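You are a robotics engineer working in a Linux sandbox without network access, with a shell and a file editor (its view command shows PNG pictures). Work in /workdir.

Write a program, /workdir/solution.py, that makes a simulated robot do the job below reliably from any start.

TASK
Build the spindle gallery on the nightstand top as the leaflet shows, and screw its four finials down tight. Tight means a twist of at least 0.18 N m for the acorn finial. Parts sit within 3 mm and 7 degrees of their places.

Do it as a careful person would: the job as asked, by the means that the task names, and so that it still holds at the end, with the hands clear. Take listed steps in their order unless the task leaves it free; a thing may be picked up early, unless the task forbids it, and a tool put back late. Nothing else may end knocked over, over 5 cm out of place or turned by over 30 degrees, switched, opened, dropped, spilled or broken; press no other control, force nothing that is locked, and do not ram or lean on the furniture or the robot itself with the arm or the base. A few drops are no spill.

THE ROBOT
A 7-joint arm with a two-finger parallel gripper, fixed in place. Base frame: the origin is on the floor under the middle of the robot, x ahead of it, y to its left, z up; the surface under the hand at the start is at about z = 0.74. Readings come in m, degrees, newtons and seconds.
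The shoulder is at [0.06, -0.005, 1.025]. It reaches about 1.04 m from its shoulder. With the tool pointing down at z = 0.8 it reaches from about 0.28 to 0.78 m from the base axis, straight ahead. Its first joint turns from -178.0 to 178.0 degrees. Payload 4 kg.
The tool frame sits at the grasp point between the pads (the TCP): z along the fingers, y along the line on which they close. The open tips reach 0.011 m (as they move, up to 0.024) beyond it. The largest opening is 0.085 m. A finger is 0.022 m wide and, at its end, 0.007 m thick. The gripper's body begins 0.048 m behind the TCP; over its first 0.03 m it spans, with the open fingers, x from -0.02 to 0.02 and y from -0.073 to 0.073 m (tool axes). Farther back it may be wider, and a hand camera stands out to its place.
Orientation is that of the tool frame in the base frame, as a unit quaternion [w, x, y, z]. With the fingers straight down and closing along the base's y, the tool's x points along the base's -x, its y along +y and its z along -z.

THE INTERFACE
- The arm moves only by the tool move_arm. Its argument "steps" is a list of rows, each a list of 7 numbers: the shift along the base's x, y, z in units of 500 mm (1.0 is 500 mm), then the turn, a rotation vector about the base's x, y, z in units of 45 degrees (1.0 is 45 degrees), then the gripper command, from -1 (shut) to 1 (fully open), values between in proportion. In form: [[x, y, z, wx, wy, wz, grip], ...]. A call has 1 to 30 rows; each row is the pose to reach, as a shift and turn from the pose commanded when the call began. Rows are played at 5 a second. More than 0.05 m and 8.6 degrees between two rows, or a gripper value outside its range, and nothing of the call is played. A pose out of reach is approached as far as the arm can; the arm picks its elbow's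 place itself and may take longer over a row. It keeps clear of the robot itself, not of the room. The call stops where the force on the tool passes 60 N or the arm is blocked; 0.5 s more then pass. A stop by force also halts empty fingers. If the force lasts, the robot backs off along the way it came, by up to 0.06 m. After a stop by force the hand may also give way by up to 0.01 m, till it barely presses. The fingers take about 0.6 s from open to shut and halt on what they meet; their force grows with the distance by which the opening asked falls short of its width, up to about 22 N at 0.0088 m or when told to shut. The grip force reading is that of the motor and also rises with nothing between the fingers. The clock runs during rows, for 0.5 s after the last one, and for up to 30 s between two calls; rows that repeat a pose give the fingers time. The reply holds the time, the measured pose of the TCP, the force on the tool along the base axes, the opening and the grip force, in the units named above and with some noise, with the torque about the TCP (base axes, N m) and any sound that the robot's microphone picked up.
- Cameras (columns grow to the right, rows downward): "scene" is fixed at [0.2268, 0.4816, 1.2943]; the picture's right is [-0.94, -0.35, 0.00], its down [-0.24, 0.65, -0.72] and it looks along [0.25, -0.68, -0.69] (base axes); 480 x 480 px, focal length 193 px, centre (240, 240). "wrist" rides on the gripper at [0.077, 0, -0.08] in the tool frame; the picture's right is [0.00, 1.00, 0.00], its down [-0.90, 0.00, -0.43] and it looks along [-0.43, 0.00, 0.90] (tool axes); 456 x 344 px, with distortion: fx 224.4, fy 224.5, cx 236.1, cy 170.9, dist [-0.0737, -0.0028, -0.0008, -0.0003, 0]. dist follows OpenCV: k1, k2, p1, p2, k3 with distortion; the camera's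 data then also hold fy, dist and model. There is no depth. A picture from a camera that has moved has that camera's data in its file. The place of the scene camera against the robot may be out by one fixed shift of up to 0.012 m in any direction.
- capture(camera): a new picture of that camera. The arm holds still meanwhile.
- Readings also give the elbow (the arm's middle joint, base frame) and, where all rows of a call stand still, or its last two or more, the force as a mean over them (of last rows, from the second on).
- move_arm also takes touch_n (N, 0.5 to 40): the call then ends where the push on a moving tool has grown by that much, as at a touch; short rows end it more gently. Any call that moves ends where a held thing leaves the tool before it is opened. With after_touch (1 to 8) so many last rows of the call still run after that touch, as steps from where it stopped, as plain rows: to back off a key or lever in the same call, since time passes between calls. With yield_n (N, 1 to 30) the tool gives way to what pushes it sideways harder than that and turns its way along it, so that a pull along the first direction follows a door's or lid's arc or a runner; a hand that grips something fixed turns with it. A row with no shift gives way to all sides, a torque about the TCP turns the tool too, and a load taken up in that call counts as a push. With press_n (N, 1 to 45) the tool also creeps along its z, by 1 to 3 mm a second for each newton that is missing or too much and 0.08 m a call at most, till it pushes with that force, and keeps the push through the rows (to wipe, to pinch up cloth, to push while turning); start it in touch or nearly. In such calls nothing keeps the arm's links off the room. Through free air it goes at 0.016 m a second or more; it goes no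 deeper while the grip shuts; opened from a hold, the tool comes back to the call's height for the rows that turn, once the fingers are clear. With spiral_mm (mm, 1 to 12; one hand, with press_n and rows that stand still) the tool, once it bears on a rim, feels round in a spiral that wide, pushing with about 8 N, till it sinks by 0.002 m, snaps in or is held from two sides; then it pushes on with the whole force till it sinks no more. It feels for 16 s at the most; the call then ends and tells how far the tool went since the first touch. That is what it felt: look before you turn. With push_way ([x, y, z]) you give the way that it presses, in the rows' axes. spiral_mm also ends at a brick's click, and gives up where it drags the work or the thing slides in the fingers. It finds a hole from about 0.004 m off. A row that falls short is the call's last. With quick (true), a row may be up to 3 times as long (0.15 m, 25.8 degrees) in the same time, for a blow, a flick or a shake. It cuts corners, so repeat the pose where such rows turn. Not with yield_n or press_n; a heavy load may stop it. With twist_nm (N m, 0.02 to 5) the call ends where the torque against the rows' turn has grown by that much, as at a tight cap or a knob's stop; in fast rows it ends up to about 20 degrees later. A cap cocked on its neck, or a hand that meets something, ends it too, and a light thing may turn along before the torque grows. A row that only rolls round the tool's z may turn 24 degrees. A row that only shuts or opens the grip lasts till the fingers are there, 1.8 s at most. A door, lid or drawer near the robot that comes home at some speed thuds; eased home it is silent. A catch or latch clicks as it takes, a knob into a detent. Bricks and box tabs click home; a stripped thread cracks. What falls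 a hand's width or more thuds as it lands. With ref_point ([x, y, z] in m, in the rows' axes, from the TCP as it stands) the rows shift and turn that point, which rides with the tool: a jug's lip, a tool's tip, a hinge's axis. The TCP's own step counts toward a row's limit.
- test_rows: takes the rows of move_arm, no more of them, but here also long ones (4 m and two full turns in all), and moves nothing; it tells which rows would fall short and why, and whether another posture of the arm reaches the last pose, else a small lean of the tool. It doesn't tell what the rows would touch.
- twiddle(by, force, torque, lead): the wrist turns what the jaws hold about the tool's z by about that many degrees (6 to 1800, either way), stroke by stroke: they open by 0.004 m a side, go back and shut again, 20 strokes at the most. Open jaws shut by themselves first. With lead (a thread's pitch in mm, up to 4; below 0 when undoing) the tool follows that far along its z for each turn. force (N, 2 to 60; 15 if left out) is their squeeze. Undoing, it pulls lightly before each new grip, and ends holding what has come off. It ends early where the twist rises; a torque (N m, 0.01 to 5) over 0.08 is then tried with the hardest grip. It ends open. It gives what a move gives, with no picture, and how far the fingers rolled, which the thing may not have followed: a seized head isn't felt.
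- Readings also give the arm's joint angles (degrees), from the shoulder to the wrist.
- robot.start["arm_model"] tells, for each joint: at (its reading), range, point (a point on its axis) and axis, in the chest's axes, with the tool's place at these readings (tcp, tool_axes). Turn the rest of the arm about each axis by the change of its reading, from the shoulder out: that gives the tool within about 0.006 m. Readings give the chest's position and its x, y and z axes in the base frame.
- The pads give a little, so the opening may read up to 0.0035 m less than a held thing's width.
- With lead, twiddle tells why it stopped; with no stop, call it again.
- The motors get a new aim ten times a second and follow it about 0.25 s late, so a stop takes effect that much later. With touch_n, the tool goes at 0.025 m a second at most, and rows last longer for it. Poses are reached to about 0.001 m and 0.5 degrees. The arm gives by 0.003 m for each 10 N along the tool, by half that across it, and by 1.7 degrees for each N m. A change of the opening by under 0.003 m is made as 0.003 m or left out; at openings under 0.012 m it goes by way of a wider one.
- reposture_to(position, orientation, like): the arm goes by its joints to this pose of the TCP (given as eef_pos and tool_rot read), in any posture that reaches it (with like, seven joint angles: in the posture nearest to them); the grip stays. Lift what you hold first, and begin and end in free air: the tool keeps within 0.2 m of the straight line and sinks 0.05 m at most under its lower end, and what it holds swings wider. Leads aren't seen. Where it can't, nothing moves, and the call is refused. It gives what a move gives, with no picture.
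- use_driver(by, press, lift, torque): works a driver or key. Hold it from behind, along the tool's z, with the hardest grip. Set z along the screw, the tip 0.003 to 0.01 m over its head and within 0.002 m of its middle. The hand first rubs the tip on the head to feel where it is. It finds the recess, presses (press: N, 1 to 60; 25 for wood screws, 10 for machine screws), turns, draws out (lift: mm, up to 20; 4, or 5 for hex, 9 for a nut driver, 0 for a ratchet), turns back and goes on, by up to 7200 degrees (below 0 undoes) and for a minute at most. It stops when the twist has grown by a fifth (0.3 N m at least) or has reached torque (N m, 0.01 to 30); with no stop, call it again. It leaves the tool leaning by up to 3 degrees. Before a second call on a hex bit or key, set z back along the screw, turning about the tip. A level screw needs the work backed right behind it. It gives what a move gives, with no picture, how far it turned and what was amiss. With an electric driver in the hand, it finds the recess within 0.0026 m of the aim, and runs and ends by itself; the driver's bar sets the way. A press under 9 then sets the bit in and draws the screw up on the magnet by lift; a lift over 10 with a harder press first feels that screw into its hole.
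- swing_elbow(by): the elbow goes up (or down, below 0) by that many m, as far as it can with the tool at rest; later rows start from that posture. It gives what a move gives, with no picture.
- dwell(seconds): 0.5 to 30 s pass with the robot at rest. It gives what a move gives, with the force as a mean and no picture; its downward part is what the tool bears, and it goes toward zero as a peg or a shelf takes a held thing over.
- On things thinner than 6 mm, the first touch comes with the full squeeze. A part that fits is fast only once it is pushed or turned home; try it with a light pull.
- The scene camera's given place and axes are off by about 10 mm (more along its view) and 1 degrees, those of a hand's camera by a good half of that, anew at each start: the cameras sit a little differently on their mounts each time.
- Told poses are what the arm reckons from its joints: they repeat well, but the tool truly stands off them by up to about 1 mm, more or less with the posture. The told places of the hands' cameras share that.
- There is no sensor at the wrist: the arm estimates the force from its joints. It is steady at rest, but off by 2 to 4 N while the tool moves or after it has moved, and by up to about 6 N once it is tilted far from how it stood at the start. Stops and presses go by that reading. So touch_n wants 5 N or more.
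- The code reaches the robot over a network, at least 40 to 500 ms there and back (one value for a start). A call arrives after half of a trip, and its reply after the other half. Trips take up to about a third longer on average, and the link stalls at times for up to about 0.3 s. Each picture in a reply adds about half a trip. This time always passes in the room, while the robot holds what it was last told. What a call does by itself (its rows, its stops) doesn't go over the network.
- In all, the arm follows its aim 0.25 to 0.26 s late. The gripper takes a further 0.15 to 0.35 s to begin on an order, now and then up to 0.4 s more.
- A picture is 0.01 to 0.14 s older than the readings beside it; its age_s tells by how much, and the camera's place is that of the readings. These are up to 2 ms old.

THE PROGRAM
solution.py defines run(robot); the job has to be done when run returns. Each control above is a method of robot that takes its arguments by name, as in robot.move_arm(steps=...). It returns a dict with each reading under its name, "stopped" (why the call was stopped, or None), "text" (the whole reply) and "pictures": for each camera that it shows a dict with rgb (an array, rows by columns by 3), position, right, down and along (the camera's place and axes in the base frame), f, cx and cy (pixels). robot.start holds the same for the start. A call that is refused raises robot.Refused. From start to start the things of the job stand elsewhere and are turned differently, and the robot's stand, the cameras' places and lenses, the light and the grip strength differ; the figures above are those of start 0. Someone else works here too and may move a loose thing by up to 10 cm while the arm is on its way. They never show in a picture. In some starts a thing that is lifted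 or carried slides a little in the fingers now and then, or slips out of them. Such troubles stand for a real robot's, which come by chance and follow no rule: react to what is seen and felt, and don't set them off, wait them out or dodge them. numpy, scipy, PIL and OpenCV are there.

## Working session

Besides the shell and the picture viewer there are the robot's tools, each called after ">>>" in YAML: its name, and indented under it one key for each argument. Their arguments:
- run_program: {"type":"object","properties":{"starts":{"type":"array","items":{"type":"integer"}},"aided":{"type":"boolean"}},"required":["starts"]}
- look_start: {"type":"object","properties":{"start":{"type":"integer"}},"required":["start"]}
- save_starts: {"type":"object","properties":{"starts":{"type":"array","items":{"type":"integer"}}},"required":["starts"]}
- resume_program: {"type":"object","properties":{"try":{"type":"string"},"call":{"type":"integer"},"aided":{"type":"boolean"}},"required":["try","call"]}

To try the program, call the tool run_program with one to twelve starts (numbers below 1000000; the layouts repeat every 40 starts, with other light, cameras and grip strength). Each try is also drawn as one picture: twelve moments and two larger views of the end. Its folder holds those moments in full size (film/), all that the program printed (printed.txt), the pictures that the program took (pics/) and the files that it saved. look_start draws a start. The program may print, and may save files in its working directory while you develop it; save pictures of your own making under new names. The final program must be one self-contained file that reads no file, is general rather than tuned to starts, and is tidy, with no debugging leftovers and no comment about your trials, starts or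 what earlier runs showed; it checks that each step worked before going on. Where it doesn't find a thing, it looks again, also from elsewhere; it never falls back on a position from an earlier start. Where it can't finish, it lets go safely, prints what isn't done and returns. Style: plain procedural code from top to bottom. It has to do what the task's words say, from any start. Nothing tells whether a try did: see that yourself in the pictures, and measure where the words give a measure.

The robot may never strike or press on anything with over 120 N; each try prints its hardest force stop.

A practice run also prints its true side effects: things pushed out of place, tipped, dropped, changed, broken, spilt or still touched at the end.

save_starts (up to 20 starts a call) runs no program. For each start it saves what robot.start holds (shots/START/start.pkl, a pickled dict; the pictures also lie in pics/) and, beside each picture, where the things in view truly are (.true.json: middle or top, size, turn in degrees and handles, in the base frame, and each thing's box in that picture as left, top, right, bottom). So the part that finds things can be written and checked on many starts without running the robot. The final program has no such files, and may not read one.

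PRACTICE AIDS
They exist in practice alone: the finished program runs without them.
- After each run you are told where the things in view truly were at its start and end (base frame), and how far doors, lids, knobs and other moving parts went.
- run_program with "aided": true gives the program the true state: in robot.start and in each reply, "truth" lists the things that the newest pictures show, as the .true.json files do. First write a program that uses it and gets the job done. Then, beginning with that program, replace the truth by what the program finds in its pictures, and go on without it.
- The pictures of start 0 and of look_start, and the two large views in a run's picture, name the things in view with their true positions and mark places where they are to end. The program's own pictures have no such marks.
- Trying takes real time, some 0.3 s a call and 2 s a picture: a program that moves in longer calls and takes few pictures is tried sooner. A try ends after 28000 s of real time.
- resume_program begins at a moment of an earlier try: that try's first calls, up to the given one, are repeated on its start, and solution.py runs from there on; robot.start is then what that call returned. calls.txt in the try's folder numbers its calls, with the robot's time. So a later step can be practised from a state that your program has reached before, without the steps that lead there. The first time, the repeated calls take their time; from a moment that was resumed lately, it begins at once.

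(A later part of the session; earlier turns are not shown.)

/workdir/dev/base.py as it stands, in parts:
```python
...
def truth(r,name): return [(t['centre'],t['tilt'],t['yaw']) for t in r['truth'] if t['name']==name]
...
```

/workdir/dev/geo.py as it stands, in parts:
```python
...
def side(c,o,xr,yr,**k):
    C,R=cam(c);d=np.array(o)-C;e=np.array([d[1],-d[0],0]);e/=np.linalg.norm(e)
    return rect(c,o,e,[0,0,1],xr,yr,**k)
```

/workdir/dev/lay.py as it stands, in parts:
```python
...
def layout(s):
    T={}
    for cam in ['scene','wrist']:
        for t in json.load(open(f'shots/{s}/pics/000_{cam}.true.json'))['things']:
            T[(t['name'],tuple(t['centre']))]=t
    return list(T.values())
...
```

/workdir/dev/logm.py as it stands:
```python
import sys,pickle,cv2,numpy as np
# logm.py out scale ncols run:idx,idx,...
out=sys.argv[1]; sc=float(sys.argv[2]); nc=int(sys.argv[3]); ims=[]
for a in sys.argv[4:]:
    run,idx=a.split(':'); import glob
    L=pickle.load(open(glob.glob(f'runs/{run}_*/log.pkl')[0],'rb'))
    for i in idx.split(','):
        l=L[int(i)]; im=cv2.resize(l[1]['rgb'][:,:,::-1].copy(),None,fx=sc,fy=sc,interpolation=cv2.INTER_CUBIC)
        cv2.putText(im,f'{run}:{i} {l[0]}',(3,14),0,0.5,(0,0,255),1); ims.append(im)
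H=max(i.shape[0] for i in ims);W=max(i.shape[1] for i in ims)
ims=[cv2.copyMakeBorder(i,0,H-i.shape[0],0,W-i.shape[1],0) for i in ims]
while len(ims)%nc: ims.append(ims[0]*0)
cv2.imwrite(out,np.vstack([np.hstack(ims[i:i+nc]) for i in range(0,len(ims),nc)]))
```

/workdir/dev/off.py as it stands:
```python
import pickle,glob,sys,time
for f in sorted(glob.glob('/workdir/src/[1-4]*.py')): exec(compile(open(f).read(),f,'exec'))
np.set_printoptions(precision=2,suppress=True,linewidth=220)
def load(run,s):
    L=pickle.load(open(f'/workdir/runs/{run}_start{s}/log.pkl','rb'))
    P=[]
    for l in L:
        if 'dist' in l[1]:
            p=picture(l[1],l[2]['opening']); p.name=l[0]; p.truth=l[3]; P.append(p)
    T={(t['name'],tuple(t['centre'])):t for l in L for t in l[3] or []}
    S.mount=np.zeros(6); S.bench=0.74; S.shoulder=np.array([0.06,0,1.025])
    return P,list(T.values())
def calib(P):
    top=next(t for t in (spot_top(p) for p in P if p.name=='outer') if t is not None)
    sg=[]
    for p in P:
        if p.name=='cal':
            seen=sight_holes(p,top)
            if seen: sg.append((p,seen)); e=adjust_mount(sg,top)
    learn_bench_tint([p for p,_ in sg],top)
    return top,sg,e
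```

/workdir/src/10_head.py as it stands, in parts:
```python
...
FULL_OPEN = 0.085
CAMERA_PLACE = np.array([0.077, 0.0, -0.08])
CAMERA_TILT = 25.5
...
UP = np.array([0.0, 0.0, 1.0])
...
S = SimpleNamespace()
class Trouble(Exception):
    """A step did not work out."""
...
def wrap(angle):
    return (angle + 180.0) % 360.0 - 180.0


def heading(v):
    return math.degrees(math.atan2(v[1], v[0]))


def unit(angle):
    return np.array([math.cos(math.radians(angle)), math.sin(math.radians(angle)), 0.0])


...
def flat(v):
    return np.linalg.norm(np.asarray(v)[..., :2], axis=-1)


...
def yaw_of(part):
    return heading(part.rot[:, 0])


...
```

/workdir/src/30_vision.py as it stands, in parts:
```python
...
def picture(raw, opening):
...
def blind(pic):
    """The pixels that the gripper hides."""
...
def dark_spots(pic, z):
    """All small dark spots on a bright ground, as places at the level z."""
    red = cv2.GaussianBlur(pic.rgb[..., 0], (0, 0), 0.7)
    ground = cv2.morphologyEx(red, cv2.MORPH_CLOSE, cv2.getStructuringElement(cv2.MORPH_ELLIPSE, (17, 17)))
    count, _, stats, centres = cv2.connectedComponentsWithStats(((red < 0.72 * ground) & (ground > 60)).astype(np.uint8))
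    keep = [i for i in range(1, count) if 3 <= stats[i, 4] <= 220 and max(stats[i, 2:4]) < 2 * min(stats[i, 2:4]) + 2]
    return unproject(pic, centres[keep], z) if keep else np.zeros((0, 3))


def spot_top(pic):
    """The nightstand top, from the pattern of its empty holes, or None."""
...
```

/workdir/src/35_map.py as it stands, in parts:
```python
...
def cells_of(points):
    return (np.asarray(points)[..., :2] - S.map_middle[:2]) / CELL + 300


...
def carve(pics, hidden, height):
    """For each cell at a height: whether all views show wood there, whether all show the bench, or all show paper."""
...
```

```bash
cd /workdir && python3 - <<'E'
import pickle,cv2,numpy as np
L=pickle.load(open('runs/015_start5/log.pkl','rb'))
print([ (i,l[0]) for i,l in enumerate(L)])
print(L[2][2].keys())
print(L[2][2]['text'])
ims=[l[1]['rgb'][:,:,::-1] for l in L[2:11]]+[L[i][1]['rgb'][:,:,::-1] for i in (-4,-3,-1)]
cv2.imwrite('dev/o.png',np.vstack([np.hstack(ims[i:i+3]) for i in range(0,12,3)]))
for t in pickle.load(open('runs/015_start5/truth.pkl','rb')): print({k:v for k,v in t.items() if k!='box'})
E
```

```text
[(0, 'start_scene'), (1, 'start_wrist'), (2, 'outer'), (3, 'outer'), (4, 'outer'), (5, 'outer'), (6, 'outer'), (7, 'inner'), (8, 'inner'), (9, 'inner'), (10, 'inner'), (11, 'cal'), (12, 'cal'), (13, 'cal'), (14, 'cal'), (15, 'cal'), (16, 'cal'), (17, 'cal'), (18, 'rack'), (19, 'corner post')]
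dict_keys(['stopped', 'text', 'clock', 'eef_pos', 'tool_rot', 'wrist_force', 'moment', 'opening', 'grip_force', 'joint angles', 'elbow', "joints allow a turn about the tool's z of", 'chest position', 'chest axes'])
clock: 4.4
eef_pos: [0.1605, 0.51, 1.0701]
tool_rot: [-0.174, 0.743, 0.61, 0.213]
wrist_force: [2.8, -1.7, -0.7]
moment: [0.28, 0.4, 0.09]
opening: 0.0853
grip_force: 0.1
joint angles: [62.8, 9.3, -18.6, 101.3, 6.4, 38.1, -5.5]
elbow: [0.095, 0.0559, 1.44]
joints allow a turn about the tool's z of: [180.0, -230.0]
chest position: [-0.0001, -0.0001, 1.0249]
chest axes: [[1.0, 0.0, 0.0], [0.0, 1.0, 0.0], [0.0, 0.0, 1.0]]
{'name': 'nightstand top', 'centre': [0.429, 0.506, 0.787], 'size': [0.31, 0.184, 0.094], 'yaw': -40.0, 'tilt': 0, 'foot_top_z': [0.74, 0.834]}
{'name': 'corner post', 'centre': [0.467, 0.244, 0.765], 'size': [0.022, 0.021, 0.05], 'yaw': 173.0, 'tilt': 0, 'foot_top_z': [0.74, 0.79]}
{'name': 'corner post', 'centre': [0.873, 0.336, 0.765], 'size': [0.022, 0.021, 0.05], 'yaw': 161.0, 'tilt': 0, 'foot_top_z': [0.74, 0.79]}
{'name': 'corner post', 'centre': [0.674, 0.421, 0.765], 'size': [0.022, 0.021, 0.05], 'yaw': 134.0, 'tilt': 0, 'foot_top_z': [0.74, 0.79]}
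{'name': 'corner post', 'centre': [0.616, 0.177, 0.765], 'size': [0.022, 0.021, 0.05], 'yaw': 109.0, 'tilt': 0, 'foot_top_z': [0.74, 0.79]}
{'name': 'turned spindle', 'centre': [0.123, 0.647, 0.783], 'size': [0.013, 0.013, 0.063], 'yaw': -45.0, 'tilt': 0, 'foot_top_z': [0.751, 0.814]}
{'name': 'turned spindle', 'centre': [0.155, 0.615, 0.783], 'size': [0.013, 0.013, 0.063], 'yaw': -45.0, 'tilt': 0, 'foot_top_z': [0.751, 0.814]}
{'name': 'turned spindle', 'centre': [0.187, 0.583, 0.783], 'size': [0.013, 0.013, 0.063], 'yaw': -45.0, 'tilt': 0, 'foot_top_z': [0.751, 0.814]}
{'name': 'turned spindle', 'centre': [0.155, 0.679, 0.783], 'size': [0.013, 0.013, 0.063], 'yaw': -45.0, 'tilt': 0, 'foot_top_z': [0.751, 0.814]}
{'name': 'turned spindle', 'centre': [0.187, 0.647, 0.783], 'size': [0.013, 0.013, 0.063], 'yaw': -45.0, 'tilt': 0, 'foot_top_z': [0.751, 0.814]}
{'name': 'turned spindle', 'centre': [0.219, 0.615, 0.783], 'size': [0.013, 0.013, 0.063], 'yaw': -45.0, 'tilt': 0, 'foot_top_z': [0.751, 0.814]}
{'name': 'turned spindle', 'centre': [0.187, 0.711, 0.783], 'size': [0.013, 0.013, 0.063], 'yaw': -45.0, 'tilt': 0, 'foot_top_z': [0.751, 0.814]}
{'name': 'turned spindle', 'centre': [0.219, 0.679, 0.783], 'size': [0.013, 0.013, 0.063], 'yaw': -45.0, 'tilt': 0, 'foot_top_z': [0.751, 0.814]}
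{'name': 'turned spindle', 'centre': [0.251, 0.647, 0.783], 'size': [0.013, 0.013, 0.063], 'yaw': -45.0, 'tilt': 0, 'foot_top_z': [0.751, 0.814]}
{'name': 'long rail', 'centre': [0.32, 0.403, 0.748], 'size': [0.292, 0.022, 0.016], 'yaw': 132.0, 'tilt': 0, 'foot_top_z': [0.74, 0.756]}
{'name': 'short rail', 'centre': [0.58, 0.355, 0.748], 'size': [0.166, 0.022, 0.016], 'yaw': 41.0, 'tilt': 0, 'foot_top_z': [0.74, 0.756]}
```

View /workdir/dev/o.png

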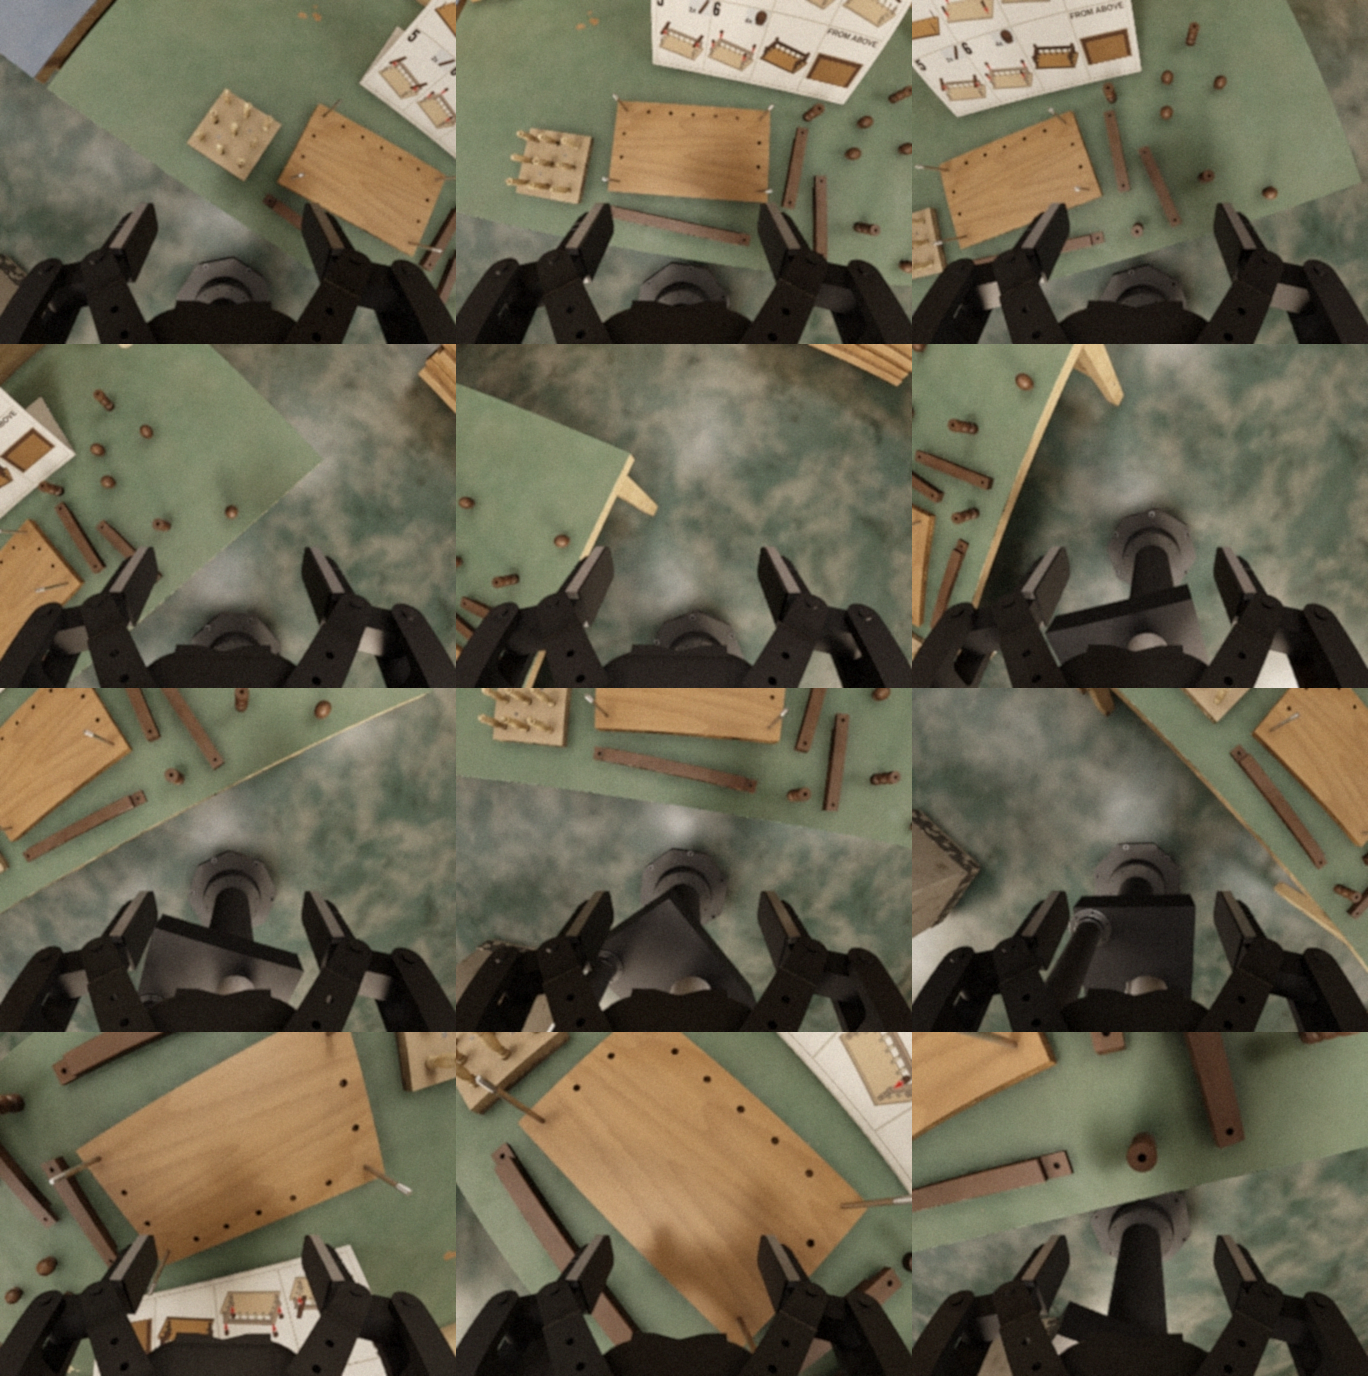

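```bash
cd /workdir && python3 - <<'E'
import pickle,glob
for r in ('008','009','010','011','012','013'):
    f=glob.glob(f'runs/{r}_*/log.pkl')
    if not f: continue
    L=pickle.load(open(f[0],'rb'))
    print(r,[(i,l[0]) for i,l in enumerate(L)])
E
cat dev/base.py | sed -n 1,200p; cat runs/011_start0/calls.txt | tail -30
```

```text
008 [(0, 'pre'), (1, 'at'), (2, 'held'), (3, 'held'), (4, 'over'), (5, 'after'), (6, 'after'), (7, 'after'), (8, 'after'), (9, 'after'), (10, 'after'), (11, 'after'), (12, 'after'), (13, 'after'), (14, 'after'), (15, 'after'), (16, 'done')]
009 [(0, 'p'), (1, 'p'), (2, 'p'), (3, 'p'), (4, 'spre'), (5, 'sheld'), (6, 'sover'), (7, 'sdone'), (8, 'spre'), (9, 'sheld'), (10, 'sover'), (11, 'sdone'), (12, 'all')]
010 [(0, 'rail'), (1, 'at'), (2, 'grip'), (3, 'held'), (4, 'over'), (5, 'in'), (6, 'in'), (7, 'done'), (8, 'rail'), (9, 'at'), (10, 'grip'), (11, 'held'), (12, 'over'), (13, 'in'), (14, 'in'), (15, 'done'), (16, 'rail'), (17, 'at'), (18, 'grip'), (19, 'held'), (20, 'over'), (21, 'in'), (22, 'in'), (23, 'done')]
011 [(0, 'fin'), (1, 'grip'), (2, 'over'), (3, 'on'), (4, 'tw'), (5, 'tw'), (6, 'tw'), (7, 'done'), (8, 'fin'), (9, 'grip'), (10, 'over'), (11, 'on'), (12, 'tw'), (13, 'tw'), (14, 'tw'), (15, 'tw'), (16, 'done'), (17, 'fin'), (18, 'grip'), (19, 'over'), (20, 'on'), (21, 'tw'), (22, 'tw'), (23, 'tw'), (24, 'tw'), (25, 'tw'), (26, 'done')]
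import numpy as np, cv2, pickle, time
from scipy.spatial.transform import Rotation as Ro
np.set_printoptions(precision=4,suppress=True,linewidth=200)
S={}
def quat2R(q): return Ro.from_quat([q[1],q[2],q[3],q[0]]).as_matrix()
def R2quat(R):
    q=Ro.from_matrix(R).as_quat(); return [float(q[3]),*map(float,q[:3])]
def down(yaw=0,pitch=0,roll=0):
    # yaw: direction of the tool's x (camera side); pitch>0: fingers lean towards the camera side
    return Ro.from_euler('z',yaw,degrees=True).as_matrix()@np.diag([1.,-1,-1])@Ro.from_euler('yx',[pitch,roll],degrees=True).as_matrix()
def take(r):
    S['r']=r; S['p']=np.array(r['eef_pos']); S['R']=quat2R(r['tool_rot']); return r
def init(robot):
    S['robot']=robot; take(robot.start); S['g']=1.0; S['log']=[]
def brief(r):
    return f"t={r['clock']} p={r['eef_pos']} q={r['tool_rot']} F={r['wrist_force']} M={r['moment']} o={r['opening']} g={r['grip_force']} j={r['joint angles']} st={r['stopped']}"
def go(p=None,R=None,g=None,step=0.045,hold=0,**kw):
    p=S['p'] if p is None else np.array(p,float); R=S['R'] if R is None else R; g=S['g'] if g is None else g
    d=p-S['p']; w=Ro.from_matrix(R@S['R'].T).as_rotvec(degrees=True)
    n=max(1,int(np.ceil(max(np.linalg.norm(d)/step,np.linalg.norm(w)/8))))
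    k=int(np.ceil((n+hold)/30)); m=int(np.ceil(n/k))
    for j in range(k):
        rows=[[*(d/k*(i+1)/m/0.5),*(w/k*(i+1)/m/45),g] for i in range(m)]
        if j==k-1: rows+=[rows[-1]]*hold
        r=S['robot'].move_arm(steps=[[float(x) for x in a] for a in rows],**kw)
    S['g']=g
    return take(r)
def err(p,R): return (S['p']-p)*1000, Ro.from_matrix(S['R']@R.T).as_rotvec(degrees=True).round(2)
def snap(name,cam='wrist'):
    r=S['robot'].capture(camera=cam)
    S['log'].append((name,r['pictures'][cam],{k:v for k,v in S['r'].items() if k!='pictures'},r.get('truth')))
    return r
def dump(): pickle.dump(S['log'],open('log.pkl','wb'))
def lookat(t,dist,yaw,pitch=25.5):
    R=down(yaw,pitch)
    c=np.array(t)-R@np.array([-0.43,0,0.903])*dist
    return c-R@np.array([0.077,0,-0.08]),R
def repost(p,R,like):
    return take(S['robot'].reposture_to(position=[float(x) for x in p],orientation=R2quat(R),like=like))
OFF=np.array([-0.00045,0.0006,0.00045])
def G(w): return float(np.clip(w/0.0852*2-1,-1,1))
def rel(d,n=1,g=None,hold=0,w=(0,0,0),**kw):
    g=S['g'] if g is None else g; S['g']=g
    d=np.array(d,float);w=np.array(w,float)
    rows=[[*map(float,d*(i+1)/n/0.5),*map(float,w*(i+1)/n/45),g] for i in range(n)]; rows+=[rows[-1]]*hold
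    return take(S['robot'].move_arm(steps=rows,**kw))
def fine(p,R,tol=0.00025):
    p=np.array(p)-OFF
    go(p,R)
    for i in range(8):
        e=p-S['p']
        if np.linalg.norm(e[:2])<tol: break
        rel([e[0]*0.6,e[1]*0.6,e[2]+(0.0007 if i%2 else -0.0007)])
    return i,((S['p']-p)*1000).round(1)
def bpt(x,y,z): return Ro.from_euler('z',-94.32,degrees=True).apply([x,y,0])+[.4922,.1104,z]
def sh(r): return f"z={r['eef_pos'][2]+OFF[2]:.4f} xy={r['eef_pos'][:2]} F={r['wrist_force']} M={r['moment']} o={r['opening']} g={r['grip_force']} st={r['stopped']} {r.get('sound','')}"
def truth(r,name): return [(t['centre'],t['tilt'],t['yaw']) for t in r['truth'] if t['name']==name]
def orth(M):
    u,s,v=np.linalg.svd(M);return u@v
def cam(c,dC=(6.776,2.572,5.452),dR=(.477,.743,-.016)):
    R=orth(np.c_[c['right'],c['down'],c['along']]);C=c['position']+R@np.array(dC)/1000
    return C,R@Ro.from_rotvec(dR,degrees=True).as_matrix()
def proj(c,P,**k):
    C,R=cam(c,**k)
    d=(np.asarray(P)-C)@R; x=d[...,0]/d[...,2];y=d[...,1]/d[...,2]
    k1,k2,p1,p2,k3=c['dist'];r=x*x+y*y;s=1+k1*r+k2*r*r
    x,y=x*s+2*p1*x*y+p2*(r+2*x*x),y*s+p1*(r+2*y*y)+2*p2*x*y
    return np.stack([c['cx']+c['f']*x,c['cy']+c['fy']*y],-1)
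def hole(c,P):
    X,Y=np.meshgrid(np.arange(-8,8.1,.25),np.arange(-8,8.1,.25))
    uv=proj(c,np.array(P)+np.dstack([X,Y,X*0])/1000).astype('f4')
    g=cv2.remap(c['rgb'][:,:,0].astype('f4'),uv[...,0],uv[...,1],cv2.INTER_LINEAR)
    m=g<0.55*np.median(g); n,lab,st,ce=cv2.connectedComponentsWithStats(m.astype('u1'))
    j=1+np.argmin(np.linalg.norm(ce[1:]-32,axis=1)+100*(st[1:,4]<150)); m=lab==j
    return np.array(P)+np.array([X[m].mean(),Y[m].mean(),0])/1000
def pic(n='p'): return snap(n)['pictures']['wrist']
def hop(p,R,z=0.92,g=None):
    go([*S['p'][:2],max(z,S['p'][2])]); go([*p[:2],z],R,g); go(p,R)
def yawof(d): return np.degrees(np.arctan2(d[1],d[0]))
def blob(c,P):
    X,Y=np.meshgrid(np.arange(-22,22.1,.25),np.arange(-22,22.1,.25))
    uv=proj(c,np.array(P)+np.dstack([X,Y,X*0])/1000).astype('f4')
    g=cv2.remap(c['rgb'].astype('f4'),uv[...,0],uv[...,1],cv2.INTER_LINEAR)
    m=(g[...,0]-g[...,1])/(g.sum(2)+5)>0.03; n,lab,st,ce=cv2.connectedComponentsWithStats(m.astype('u1'))
    j=1+np.argmax(st[1:,4]); m=lab==j
    (x,y),r=cv2.minEnclosingCircle(np.c_[X[m],Y[m]].astype('f4')); print('r',r,x-X[m].mean(),y-Y[m].mean())
    return np.array(P)+np.array([x,y,0])/1000
601 1144.0 s move_arm
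602 1144.2 s capture
603 1145.9 s move_arm
604 1147.6 s move_arm
605 1148.7 s move_arm
606 1149.6 s move_arm
607 1150.5 s move_arm
608 1151.4 s move_arm
609 1152.3 s move_arm
610 1153.2 s move_arm
611 1154.1 s move_arm
612 1155.0 s move_arm
613 1155.9 s move_arm
614 1156.8 s move_arm
615 1157.0 s capture
616 1159.5 s move_arm
617 1159.7 s capture
618 1225.4 s twiddle
619 1225.6 s capture
620 1285.8 s twiddle
621 1285.9 s capture
622 1346.4 s twiddle
623 1346.6 s capture
624 1411.4 s twiddle
625 1411.6 s capture
626 1458.0 s twiddle
627 1458.2 s capture
628 1459.6 s move_arm
629 1461.0 s move_arm
630 1461.2 s capture
```

```bash
cd /workdir && python3 dev/logm.py dev/o.png 1 3 008:2,4 009:4,5,6 010:0,3,4,12 011:1,2,8
```

```text
(no output)
```

View /workdir/dev/o.png

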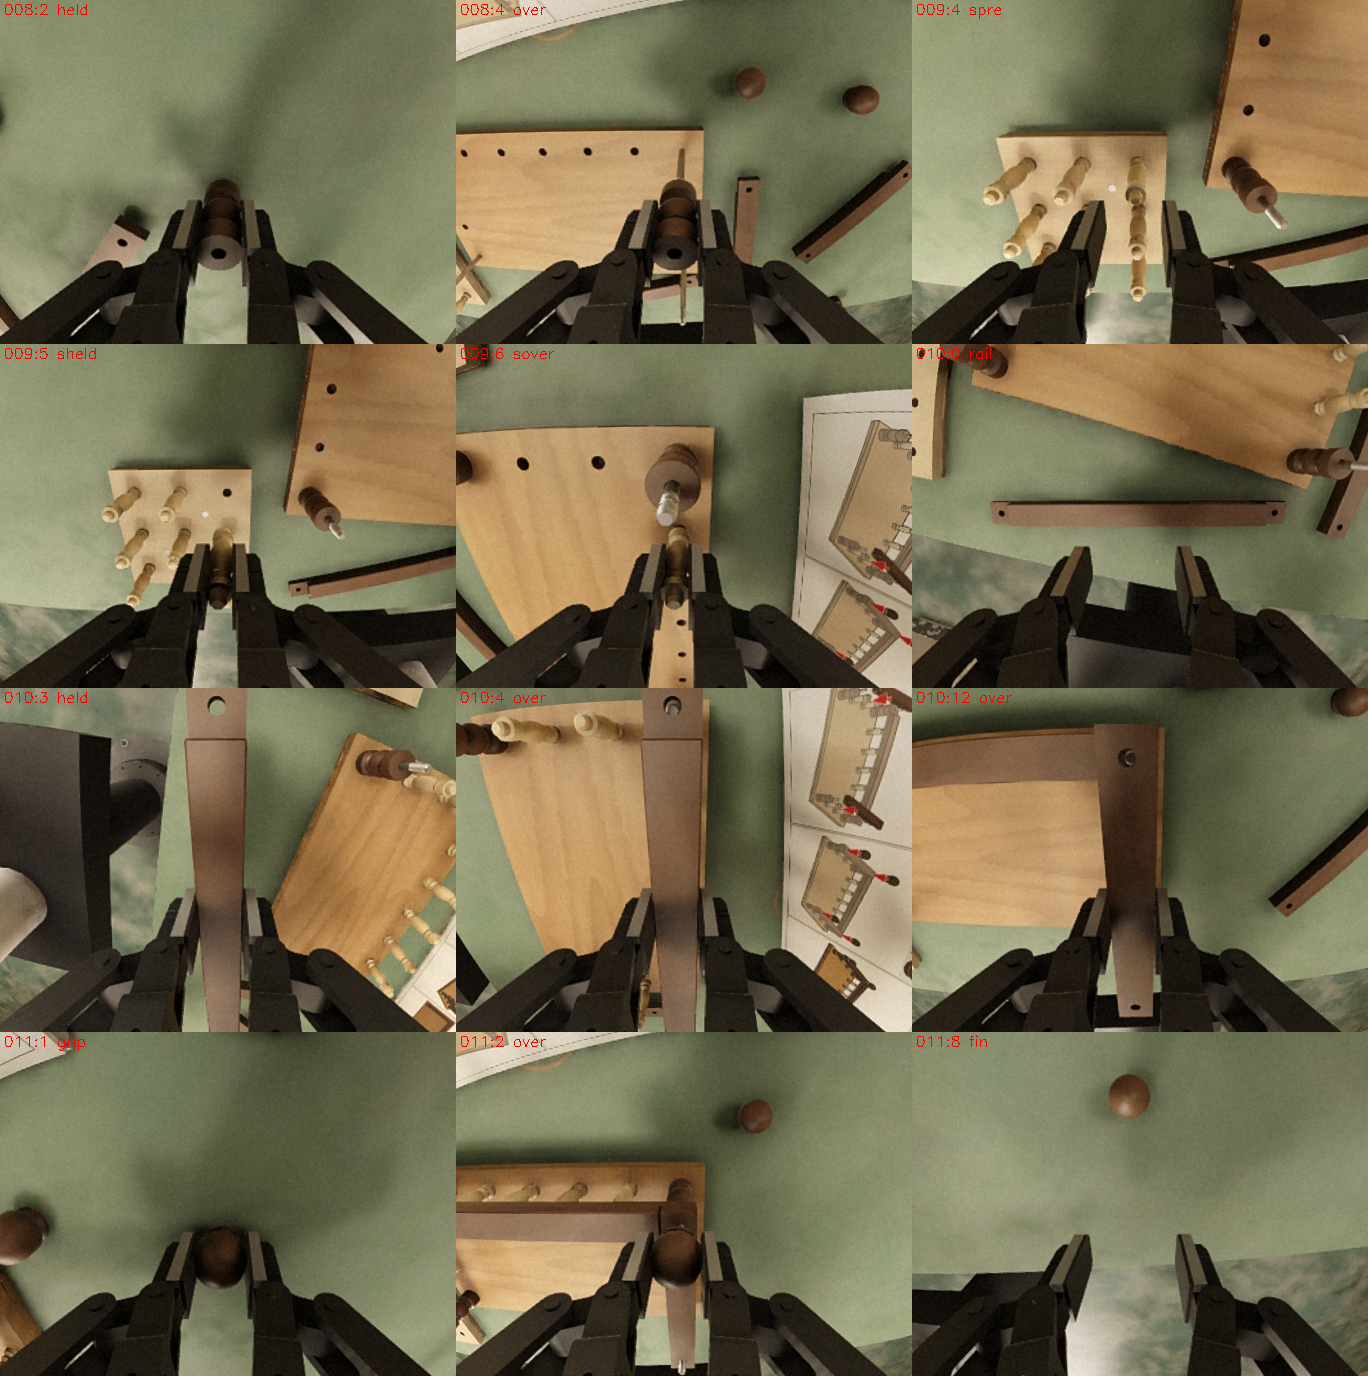

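```bash
cd /workdir && python3 - <<'E'
import pickle,numpy as np
s=pickle.load(open('shots/3/start.pkl','rb'))
m=s['arm_model']; print(m)
j=np.array(m['point']); print(np.linalg.norm(j[3]-j[1]),np.linalg.norm(j[5]-j[3]),np.linalg.norm(np.array(m['tcp'])-j[5]))
E
cat > src/20_motion.py <<'E'


# ---------------------------------------------------------------- the arm

def orientation(yaw, pitch=0.0, roll=0.0):
    """Fingers down with the camera on the side of yaw; pitch swings the fingertips to that side."""
    return Rotation.from_euler("ZYX", [yaw, -pitch, 180.0 + roll], degrees=True).as_matrix()


def note(reply):
    w, x, y, z = reply["tool_rot"]
    S.reply, S.rot, S.pos = reply, Rotation.from_quat([x, y, z, w]).as_matrix(), np.array(reply["eef_pos"]) + S.bias


def wake(robot):
    S.robot, S.bias, S.mount, S.bench = robot, np.zeros(3), np.zeros(6), 0.74
    S.top = S.rack = S.leaflet = S.held = None
    S.loose, S.built = [], []
    note(robot.start)
    S.aim, S.aim_rot, S.width = S.pos, S.rot, FULL_OPEN
    model = robot.start["arm_model"]
    joints = np.array(model["point"])
    S.shoulder = np.array(robot.start["chest position"]) + [joints[0, 0], joints[0, 1], joints[1, 2]]
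    S.upper, S.fore = np.linalg.norm(joints[3] - joints[1]), np.linalg.norm(joints[5] - joints[3])
    S.hand = np.linalg.norm(np.array(model["tcp"]) - joints[5])
    S.reach = S.upper + S.fore - 0.008


def azimuth(p):
    return heading(np.asarray(p)[:2] - S.shoulder[:2])


def radius(p):
    return flat(np.asarray(p)[..., :2] - S.shoulder[:2])


def reachable(p, rot):
    wrist = p - S.hand * rot[:, 2] - S.shoulder
    span = np.linalg.norm(wrist)
    if not 0.262 < span < S.reach:
        return False
    out = unit(heading(wrist))
    rise = math.asin(wrist[2] / span) + math.acos((S.upper ** 2 + span ** 2 - S.fore ** 2) / (2 * S.upper * span))
    forearm = (wrist - S.upper * (out * math.cos(rise) + UP * math.sin(rise))) / S.fore
    return np.cross(forearm, rot[:, 2]) @ np.cross(UP, out) > 0.17 and forearm @ rot[:, 2] > -0.37


def play(poses, **options):
    """Runs through the poses. Returns whether the last one was reached."""
    grip = float(np.clip(2 * S.width / FULL_OPEN - 1, -1, 1))
    while poses:
        count = 1
        while count < min(30, len(poses)) and np.trace(poses[count][1] @ S.aim_rot.T) > -0.3:
            count += 1
        batch, poses = poses[:count], poses[count:]
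        rows = [[*((p - S.aim) / 0.5), *(Rotation.from_matrix(rot @ S.aim_rot.T).as_rotvec(degrees=True) / 45), grip]
                for p, rot in batch]
        note(S.robot.move_arm(steps=np.array(rows).tolist(), **options))
        S.aim, S.aim_rot = batch[-1]
        if S.reply["stopped"] or np.linalg.norm(S.pos - S.aim) > 0.004:
            S.aim, S.aim_rot = S.pos, S.rot
            return False
        S.aim = S.aim + 0.3 * (S.pos - S.aim)
        S.aim_rot = between(S.aim_rot, S.rot, 0.3)
    return True


def between(first, last, share):
    return Rotation.from_rotvec(share * Rotation.from_matrix(last @ first.T).as_rotvec()).as_matrix() @ first


def glide(p, rot=None, step=0.015, **options):
    """Moves in a straight line. Returns whether it got there."""
    rot = S.aim_rot if rot is None else rot
    turn = math.degrees(Rotation.from_matrix(rot @ S.aim_rot.T).magnitude())
    count = max(math.ceil(np.linalg.norm(p - S.aim) / step), math.ceil(turn / 5), 1)
    return play([(S.aim + (p - S.aim) * (i + 1) / count, between(S.aim_rot, rot, (i + 1) / count)) for i in range(count)], **options)


def settle(p, rot):
    """Goes to a pose close by as exactly as the arm can."""
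    glide(p, rot)
    for _ in range(3):
        if flat(S.pos - p) < 0.00045:
            break
        glide(S.aim + (p - S.pos) * [1, 1, 0], rot)


def set_opening(width):
    S.width = width
    play([(S.aim, S.aim_rot)] * 2)


def polar(p, rot, spin=0.0):
    """A pose as radius, azimuth and height, with yaw from the radial line, pitch and roll."""
    yaw, pitch, roll = Rotation.from_matrix(rot).as_euler("ZYX", degrees=True)
    return np.array([radius(p), azimuth(p), p[2], spin + wrap(yaw - azimuth(p) - spin), -pitch, wrap(roll - 180.0)])


def pose_of(key):
    """The inverse of polar; a pose beyond the arm's reach is drawn in."""
    p, rot = S.shoulder * [1, 1, 0] + key[0] * unit(key[1]) + key[2] * UP, orientation(key[1] + key[3], key[4], key[5])
    wrist = p - S.hand * rot[:, 2] - S.shoulder
    excess = flat(wrist) - math.sqrt(S.reach ** 2 - wrist[2] ** 2)
    return p - max(excess, 0.0) * unit(heading(wrist)), rot


def route(p, rot, height, limit):
    """Poses up to a height, round the shoulder within a radius, and down to the goal."""
    first, last = polar(S.aim, S.aim_rot, np.clip(S.reply["joint angles"][6], -90, 90)), polar(p, rot)
    keys = np.array([first, first, first, last, last, last])
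    keys[1:5, 2] = np.maximum(keys[1:5, 2], height)
    keys[2:4, 0] = np.minimum(keys[2:4, 0], limit)
    poses = []
    for a, b in zip(keys, keys[1:]):
        d = b - a
        shift = math.hypot(d[0], d[2], max(a[0], b[0]) * math.radians(d[1]))
        count = math.ceil(max(shift / 0.035, math.hypot(d[1] + d[3], d[4], d[5]) / 7.0))
        poses += [pose_of(a + d * (i + 1) / count) for i in range(count)]
    return poses or [(p, rot)]


def travel(p, rot):
    """Goes to a pose by a route that clears the work and the leaflet."""
    height = S.bench + (0.18 if S.leaflet else 0.31)
    routes = [route(p, rot, height, limit) for limit in (1.0, 0.6, 0.52, 0.44, 0.36)] + [route(p, rot, S.bench + 0.36, 0.5)]
    if S.leaflet:
        points = skin(S.leaflet)
        rooms = [min(room(*pose, S.reply["opening"], points, S.held) for pose in poses) for poses in routes]
        routes = [routes[np.argmax(np.minimum(rooms, min(max(rooms) - 0.002, 0.02)))]]
    if not play(routes[0]) and not play(route(p, rot, height, 1.0)):
        raise Trouble("the arm was stopped on its way")


def view_pose(target, distance, yaw, pitch, above=0.0):
    """The pose from which a target shows so many degrees above the middle of the picture."""
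    rot, sight = orientation(yaw, pitch), math.radians(CAMERA_TILT - above)
    return target - rot @ (distance * np.array([-math.sin(sight), 0.0, math.cos(sight)]) + CAMERA_PLACE), rot
E
cat > dev/t2.py <<'E'
exec(open('/workdir/dev/off.py').read())
for s in (1,3,5,6,10,11,12,25):
    P,T=load('015',s)
    out=[]
    for p in P:
        if p.name not in('outer','start_wrist'): continue
        r=''
        for th in (0.72,0.8,0.86):
            src=open('/workdir/src/30_vision.py').read().replace('0.72 * ground',f'{th} * ground'); exec(src)
            t=spot_top(p); b=[t for t in T if t['name']=='nightstand top'][0]
            r+='-' if t is None else ('Y' if flat(t.pos-b['centre'])<0.03 and abs(wrap(yaw_of(t)-b['yaw']))<5 else 'X')
        out.append(r)
    print(s,out)
E
python3 dev/t2.py; python3 - <<'E'
import sys; sys.path.insert(0,'/workdir/dev')
import os; os.chdir('/workdir')
from lay import *
for s in range(40):
    T=layout(s); g=lambda n:[t for t in T if t['name']==n]
    top=g('nightstand top')[0]; c=np.array(top['centre'][:2])-[0.06,0]
    a=np.radians(top['yaw']); M=np.array([[np.cos(a),-np.sin(a)],[np.sin(a),np.cos(a)]])
    az=np.degrees(np.arctan2(c[1],c[0]))
    pa=[np.degrees(np.arctan2(t['centre'][1],t['centre'][0]-.06))-az for t in T if t['name']!='leaflet']
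    sp=[t['centre'][:2] for t in g('turned spindle')]
    print(s,'az %.0f r %.2f relyaw %.0f'%(az,np.linalg.norm(c),(top['yaw']+90-az+180)%360-180),'range %.0f %.0f'%(min(pa),max(pa)), ((np.mean(sp,0)-top['centre'][:2])@M).round(3) if sp else None, (g('turned spindle')[0]['yaw']-top['yaw']) if sp else None)
E
```

```text
{'at': [4.77, 14.92, -29.81, 80.92, 7.38, 86.01, 145.73], 'range': [[-175.0, 175.0], [-126.0, 126.0], [-175.0, 175.0], [2.0, 145.0], [-175.0, 175.0], [-117.0, 117.0], [-175.0, 175.0]], 'point': [[0.06, 0.0, -0.1284], [0.0604, -0.0054, 0.0], [0.115, -0.0072, 0.2033], [0.1654, 0.0026, 0.4074], [0.3338, 0.1248, 0.394], [0.4211, 0.1845, 0.3868], [0.4212, 0.1847, 0.2194]], 'axis': [[0.0, 0.0, 1.0], [-0.0832, 0.9965, 0.0], [-0.2566, -0.0214, -0.9663], [-0.5509, 0.8247, 0.128], [-0.8247, -0.5615, 0.0681], [-0.5628, 0.8266, -0.0001], [-0.0013, -0.0008, 1.0]], 'slides': [False, False, False, False, False, False, False], 'tcp': [0.4214, 0.1849, 0.0773], 'tool_axes': [[-1.0, 0.0004, -0.0013], [0.0004, 1.0, 0.0008], [0.0013, 0.0008, -1.0]]}
0.42078944853691375 0.31447489565941505 0.3095004038769578
1 ['-YY', 'YYY', 'YYY', 'YYY', '---', '---']
3 ['---', '-YY', 'YYY', 'YYY', '---', '---']
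5 ['---', '-YY', '-YY', 'YYY', '---', '---']
6 ['---', 'YYY', 'YYY', 'YYY', '---', '---']
10 ['-YY', '---', 'YYY', '-YY', '---', '---']
11 ['-YY', '---', 'YYY', '---', '---', '---']
12 ['--Y', 'YYY', 'YYY', 'YYY', '---', '---']
25 ['-YY', '---', 'YYY', '---', '---', '---']
0 az 14 r 0.45 relyaw -18 range -74 42 [-0.258 -0.12 ] 4.0
1 az 66 r 0.60 relyaw -16 range -47 27 [-0.254 -0.041] -5.0
2 az 24 r 0.54 relyaw -27 range -55 29 [-0.238 -0.083] 3.0
3 az 67 r 0.60 relyaw -19 range -45 27 [-0.246 -0.047] -3.0
4 az 64 r 0.55 relyaw -22 range -58 33 [-0.282 -0.091] 3.0
5 az 54 r 0.63 relyaw -4 range -36 31 [-0.276 -0.048] -5.0
6 az 55 r 0.66 relyaw 180 range -44 29 [0.263 0.053] -190.0
7 az 23 r 0.45 relyaw -23 range -64 32 [-0.252 -0.037] 0.0
8 az 14 r 0.56 relyaw 162 range -52 33 [0.284 0.082] -176.0
9 az 27 r 0.47 relyaw -34 range -70 30 [-0.239 -0.104] 7.0
10 az 19 r 0.45 relyaw -20 range -36 36 [-0.278 -0.049] 1.0
11 az 11 r 0.44 relyaw -18 range -66 45 [-0.277 -0.134] 7.0
12 az 62 r 0.58 relyaw 178 range -39 32 [0.272 0.038] -195.0
13 az 22 r 0.45 relyaw -37 range -73 39 [-0.269 -0.164] 15.0
14 az 25 r 0.51 relyaw -17 range -61 32 [-0.268 -0.048] -8.0
15 az 30 r 0.55 relyaw -15 range -63 30 [-0.266 -0.031] -15.0
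16 az 30 r 0.46 relyaw -30 range -47 33 [-0.295 -0.067] 0.0
17 az 65 r 0.58 relyaw 169 range -51 31 [0.277 0.053] -189.0
18 az 54 r 0.59 relyaw -22 range -47 33 [-0.25  -0.142] 13.0
19 az 60 r 0.60 relyaw -28 range -54 28 [-0.238 -0.121] 13.0
20 az 16 r 0.44 relyaw -6 range -60 39 [-0.262 -0.047] -10.0
21 az 54 r 0.52 relyaw -9 range -43 37 [-0.285 -0.065] 0.0
22 az 64 r 0.64 relyaw 169 range -45 29 [0.268 0.068] -188.0
23 az 20 r 0.51 relyaw 162 range -52 37 [0.304 0.088] -182.0
24 az 54 r 0.59 relyaw -31 range -34 33 [-0.22  -0.183] 22.0
25 az 24 r 0.54 relyaw 161 range -54 34 [0.268 0.093] -185.0
26 az 25 r 0.44 relyaw -19 range -72 34 [-0.243 -0.047] -6.0
27 az 67 r 0.61 relyaw -22 range -44 26 [-0.239 -0.065] 0.0
28 az 20 r 0.48 relyaw 162 range -64 23 None None
29 az 31 r 0.49 relyaw -55 range -60 33 [-0.209 -0.196] 24.0
30 az 21 r 0.47 relyaw -16 range -47 33 [-0.258 -0.034] -5.0
31 az 21 r 0.47 relyaw -18 range -57 37 [-0.26  -0.093] -3.0
32 az 61 r 0.53 relyaw -23 range -58 33 [-0.26  -0.095] 7.0
33 az 58 r 0.63 relyaw -17 range -40 32 [-0.265 -0.133] 4.0
34 az 63 r 0.63 relyaw -3 range -41 35 [-0.293 -0.024] -15.0
35 az 16 r 0.58 relyaw -2 range -52 31 [-0.273 -0.014] -14.0
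36 az 25 r 0.56 relyaw -24 range -60 29 [-0.243 -0.071] -1.0
37 az 66 r 0.55 relyaw -13 range -54 22 [-0.238 -0.005] -8.0
38 az 28 r 0.48 relyaw -30 range -46 33 [-0.246 -0.098] 2.0
39 az 66 r 0.58 relyaw -28 range -62 31 [-0.264 -0.14 ] 7.0
```

```bash
cd /workdir && sed -i 's/red < 0.72 \* ground/red < 0.82 * ground/' src/30_vision.py && cat > dev/t3.py <<'E'
exec(open('/workdir/dev/off.py').read())
ims=[]
for s in (1,3,5,6,10,11,12,25):
    P,T=load('015',s); top,sg,e=calib(P); S.map_middle=top.pos
    pics=[p for p in P if p.name in('outer','inner')]
    hid=[blind(p) for p in pics]
    w,b,pa=carve(pics,hid,0.008); w0,b0,pa0=carve(pics,hid,0.0); w2,_,_=carve(pics,hid,0.04)
    im=np.zeros((601,601,3),'u1'); im[b0]=(0,110,0); im[pa0]=(255,255,255); im[w]=(0,120,220); im[w&w2]=(0,0,255)
    cv2.circle(im,tuple(int(v) for v in cells_of(S.shoulder)),4,(255,0,0),-1)
    cv2.circle(im,tuple(int(v) for v in cells_of(S.shoulder)),int(0.71/CELL),(255,0,0),1)
    ims.append(cv2.resize(im[::-1],(480,480),interpolation=cv2.INTER_AREA))
cv2.imwrite('dev/o.png',np.vstack([np.hstack(ims[:4]),np.hstack(ims[4:])]))
E
python3 dev/t3.py
```

```text
(no output)
```

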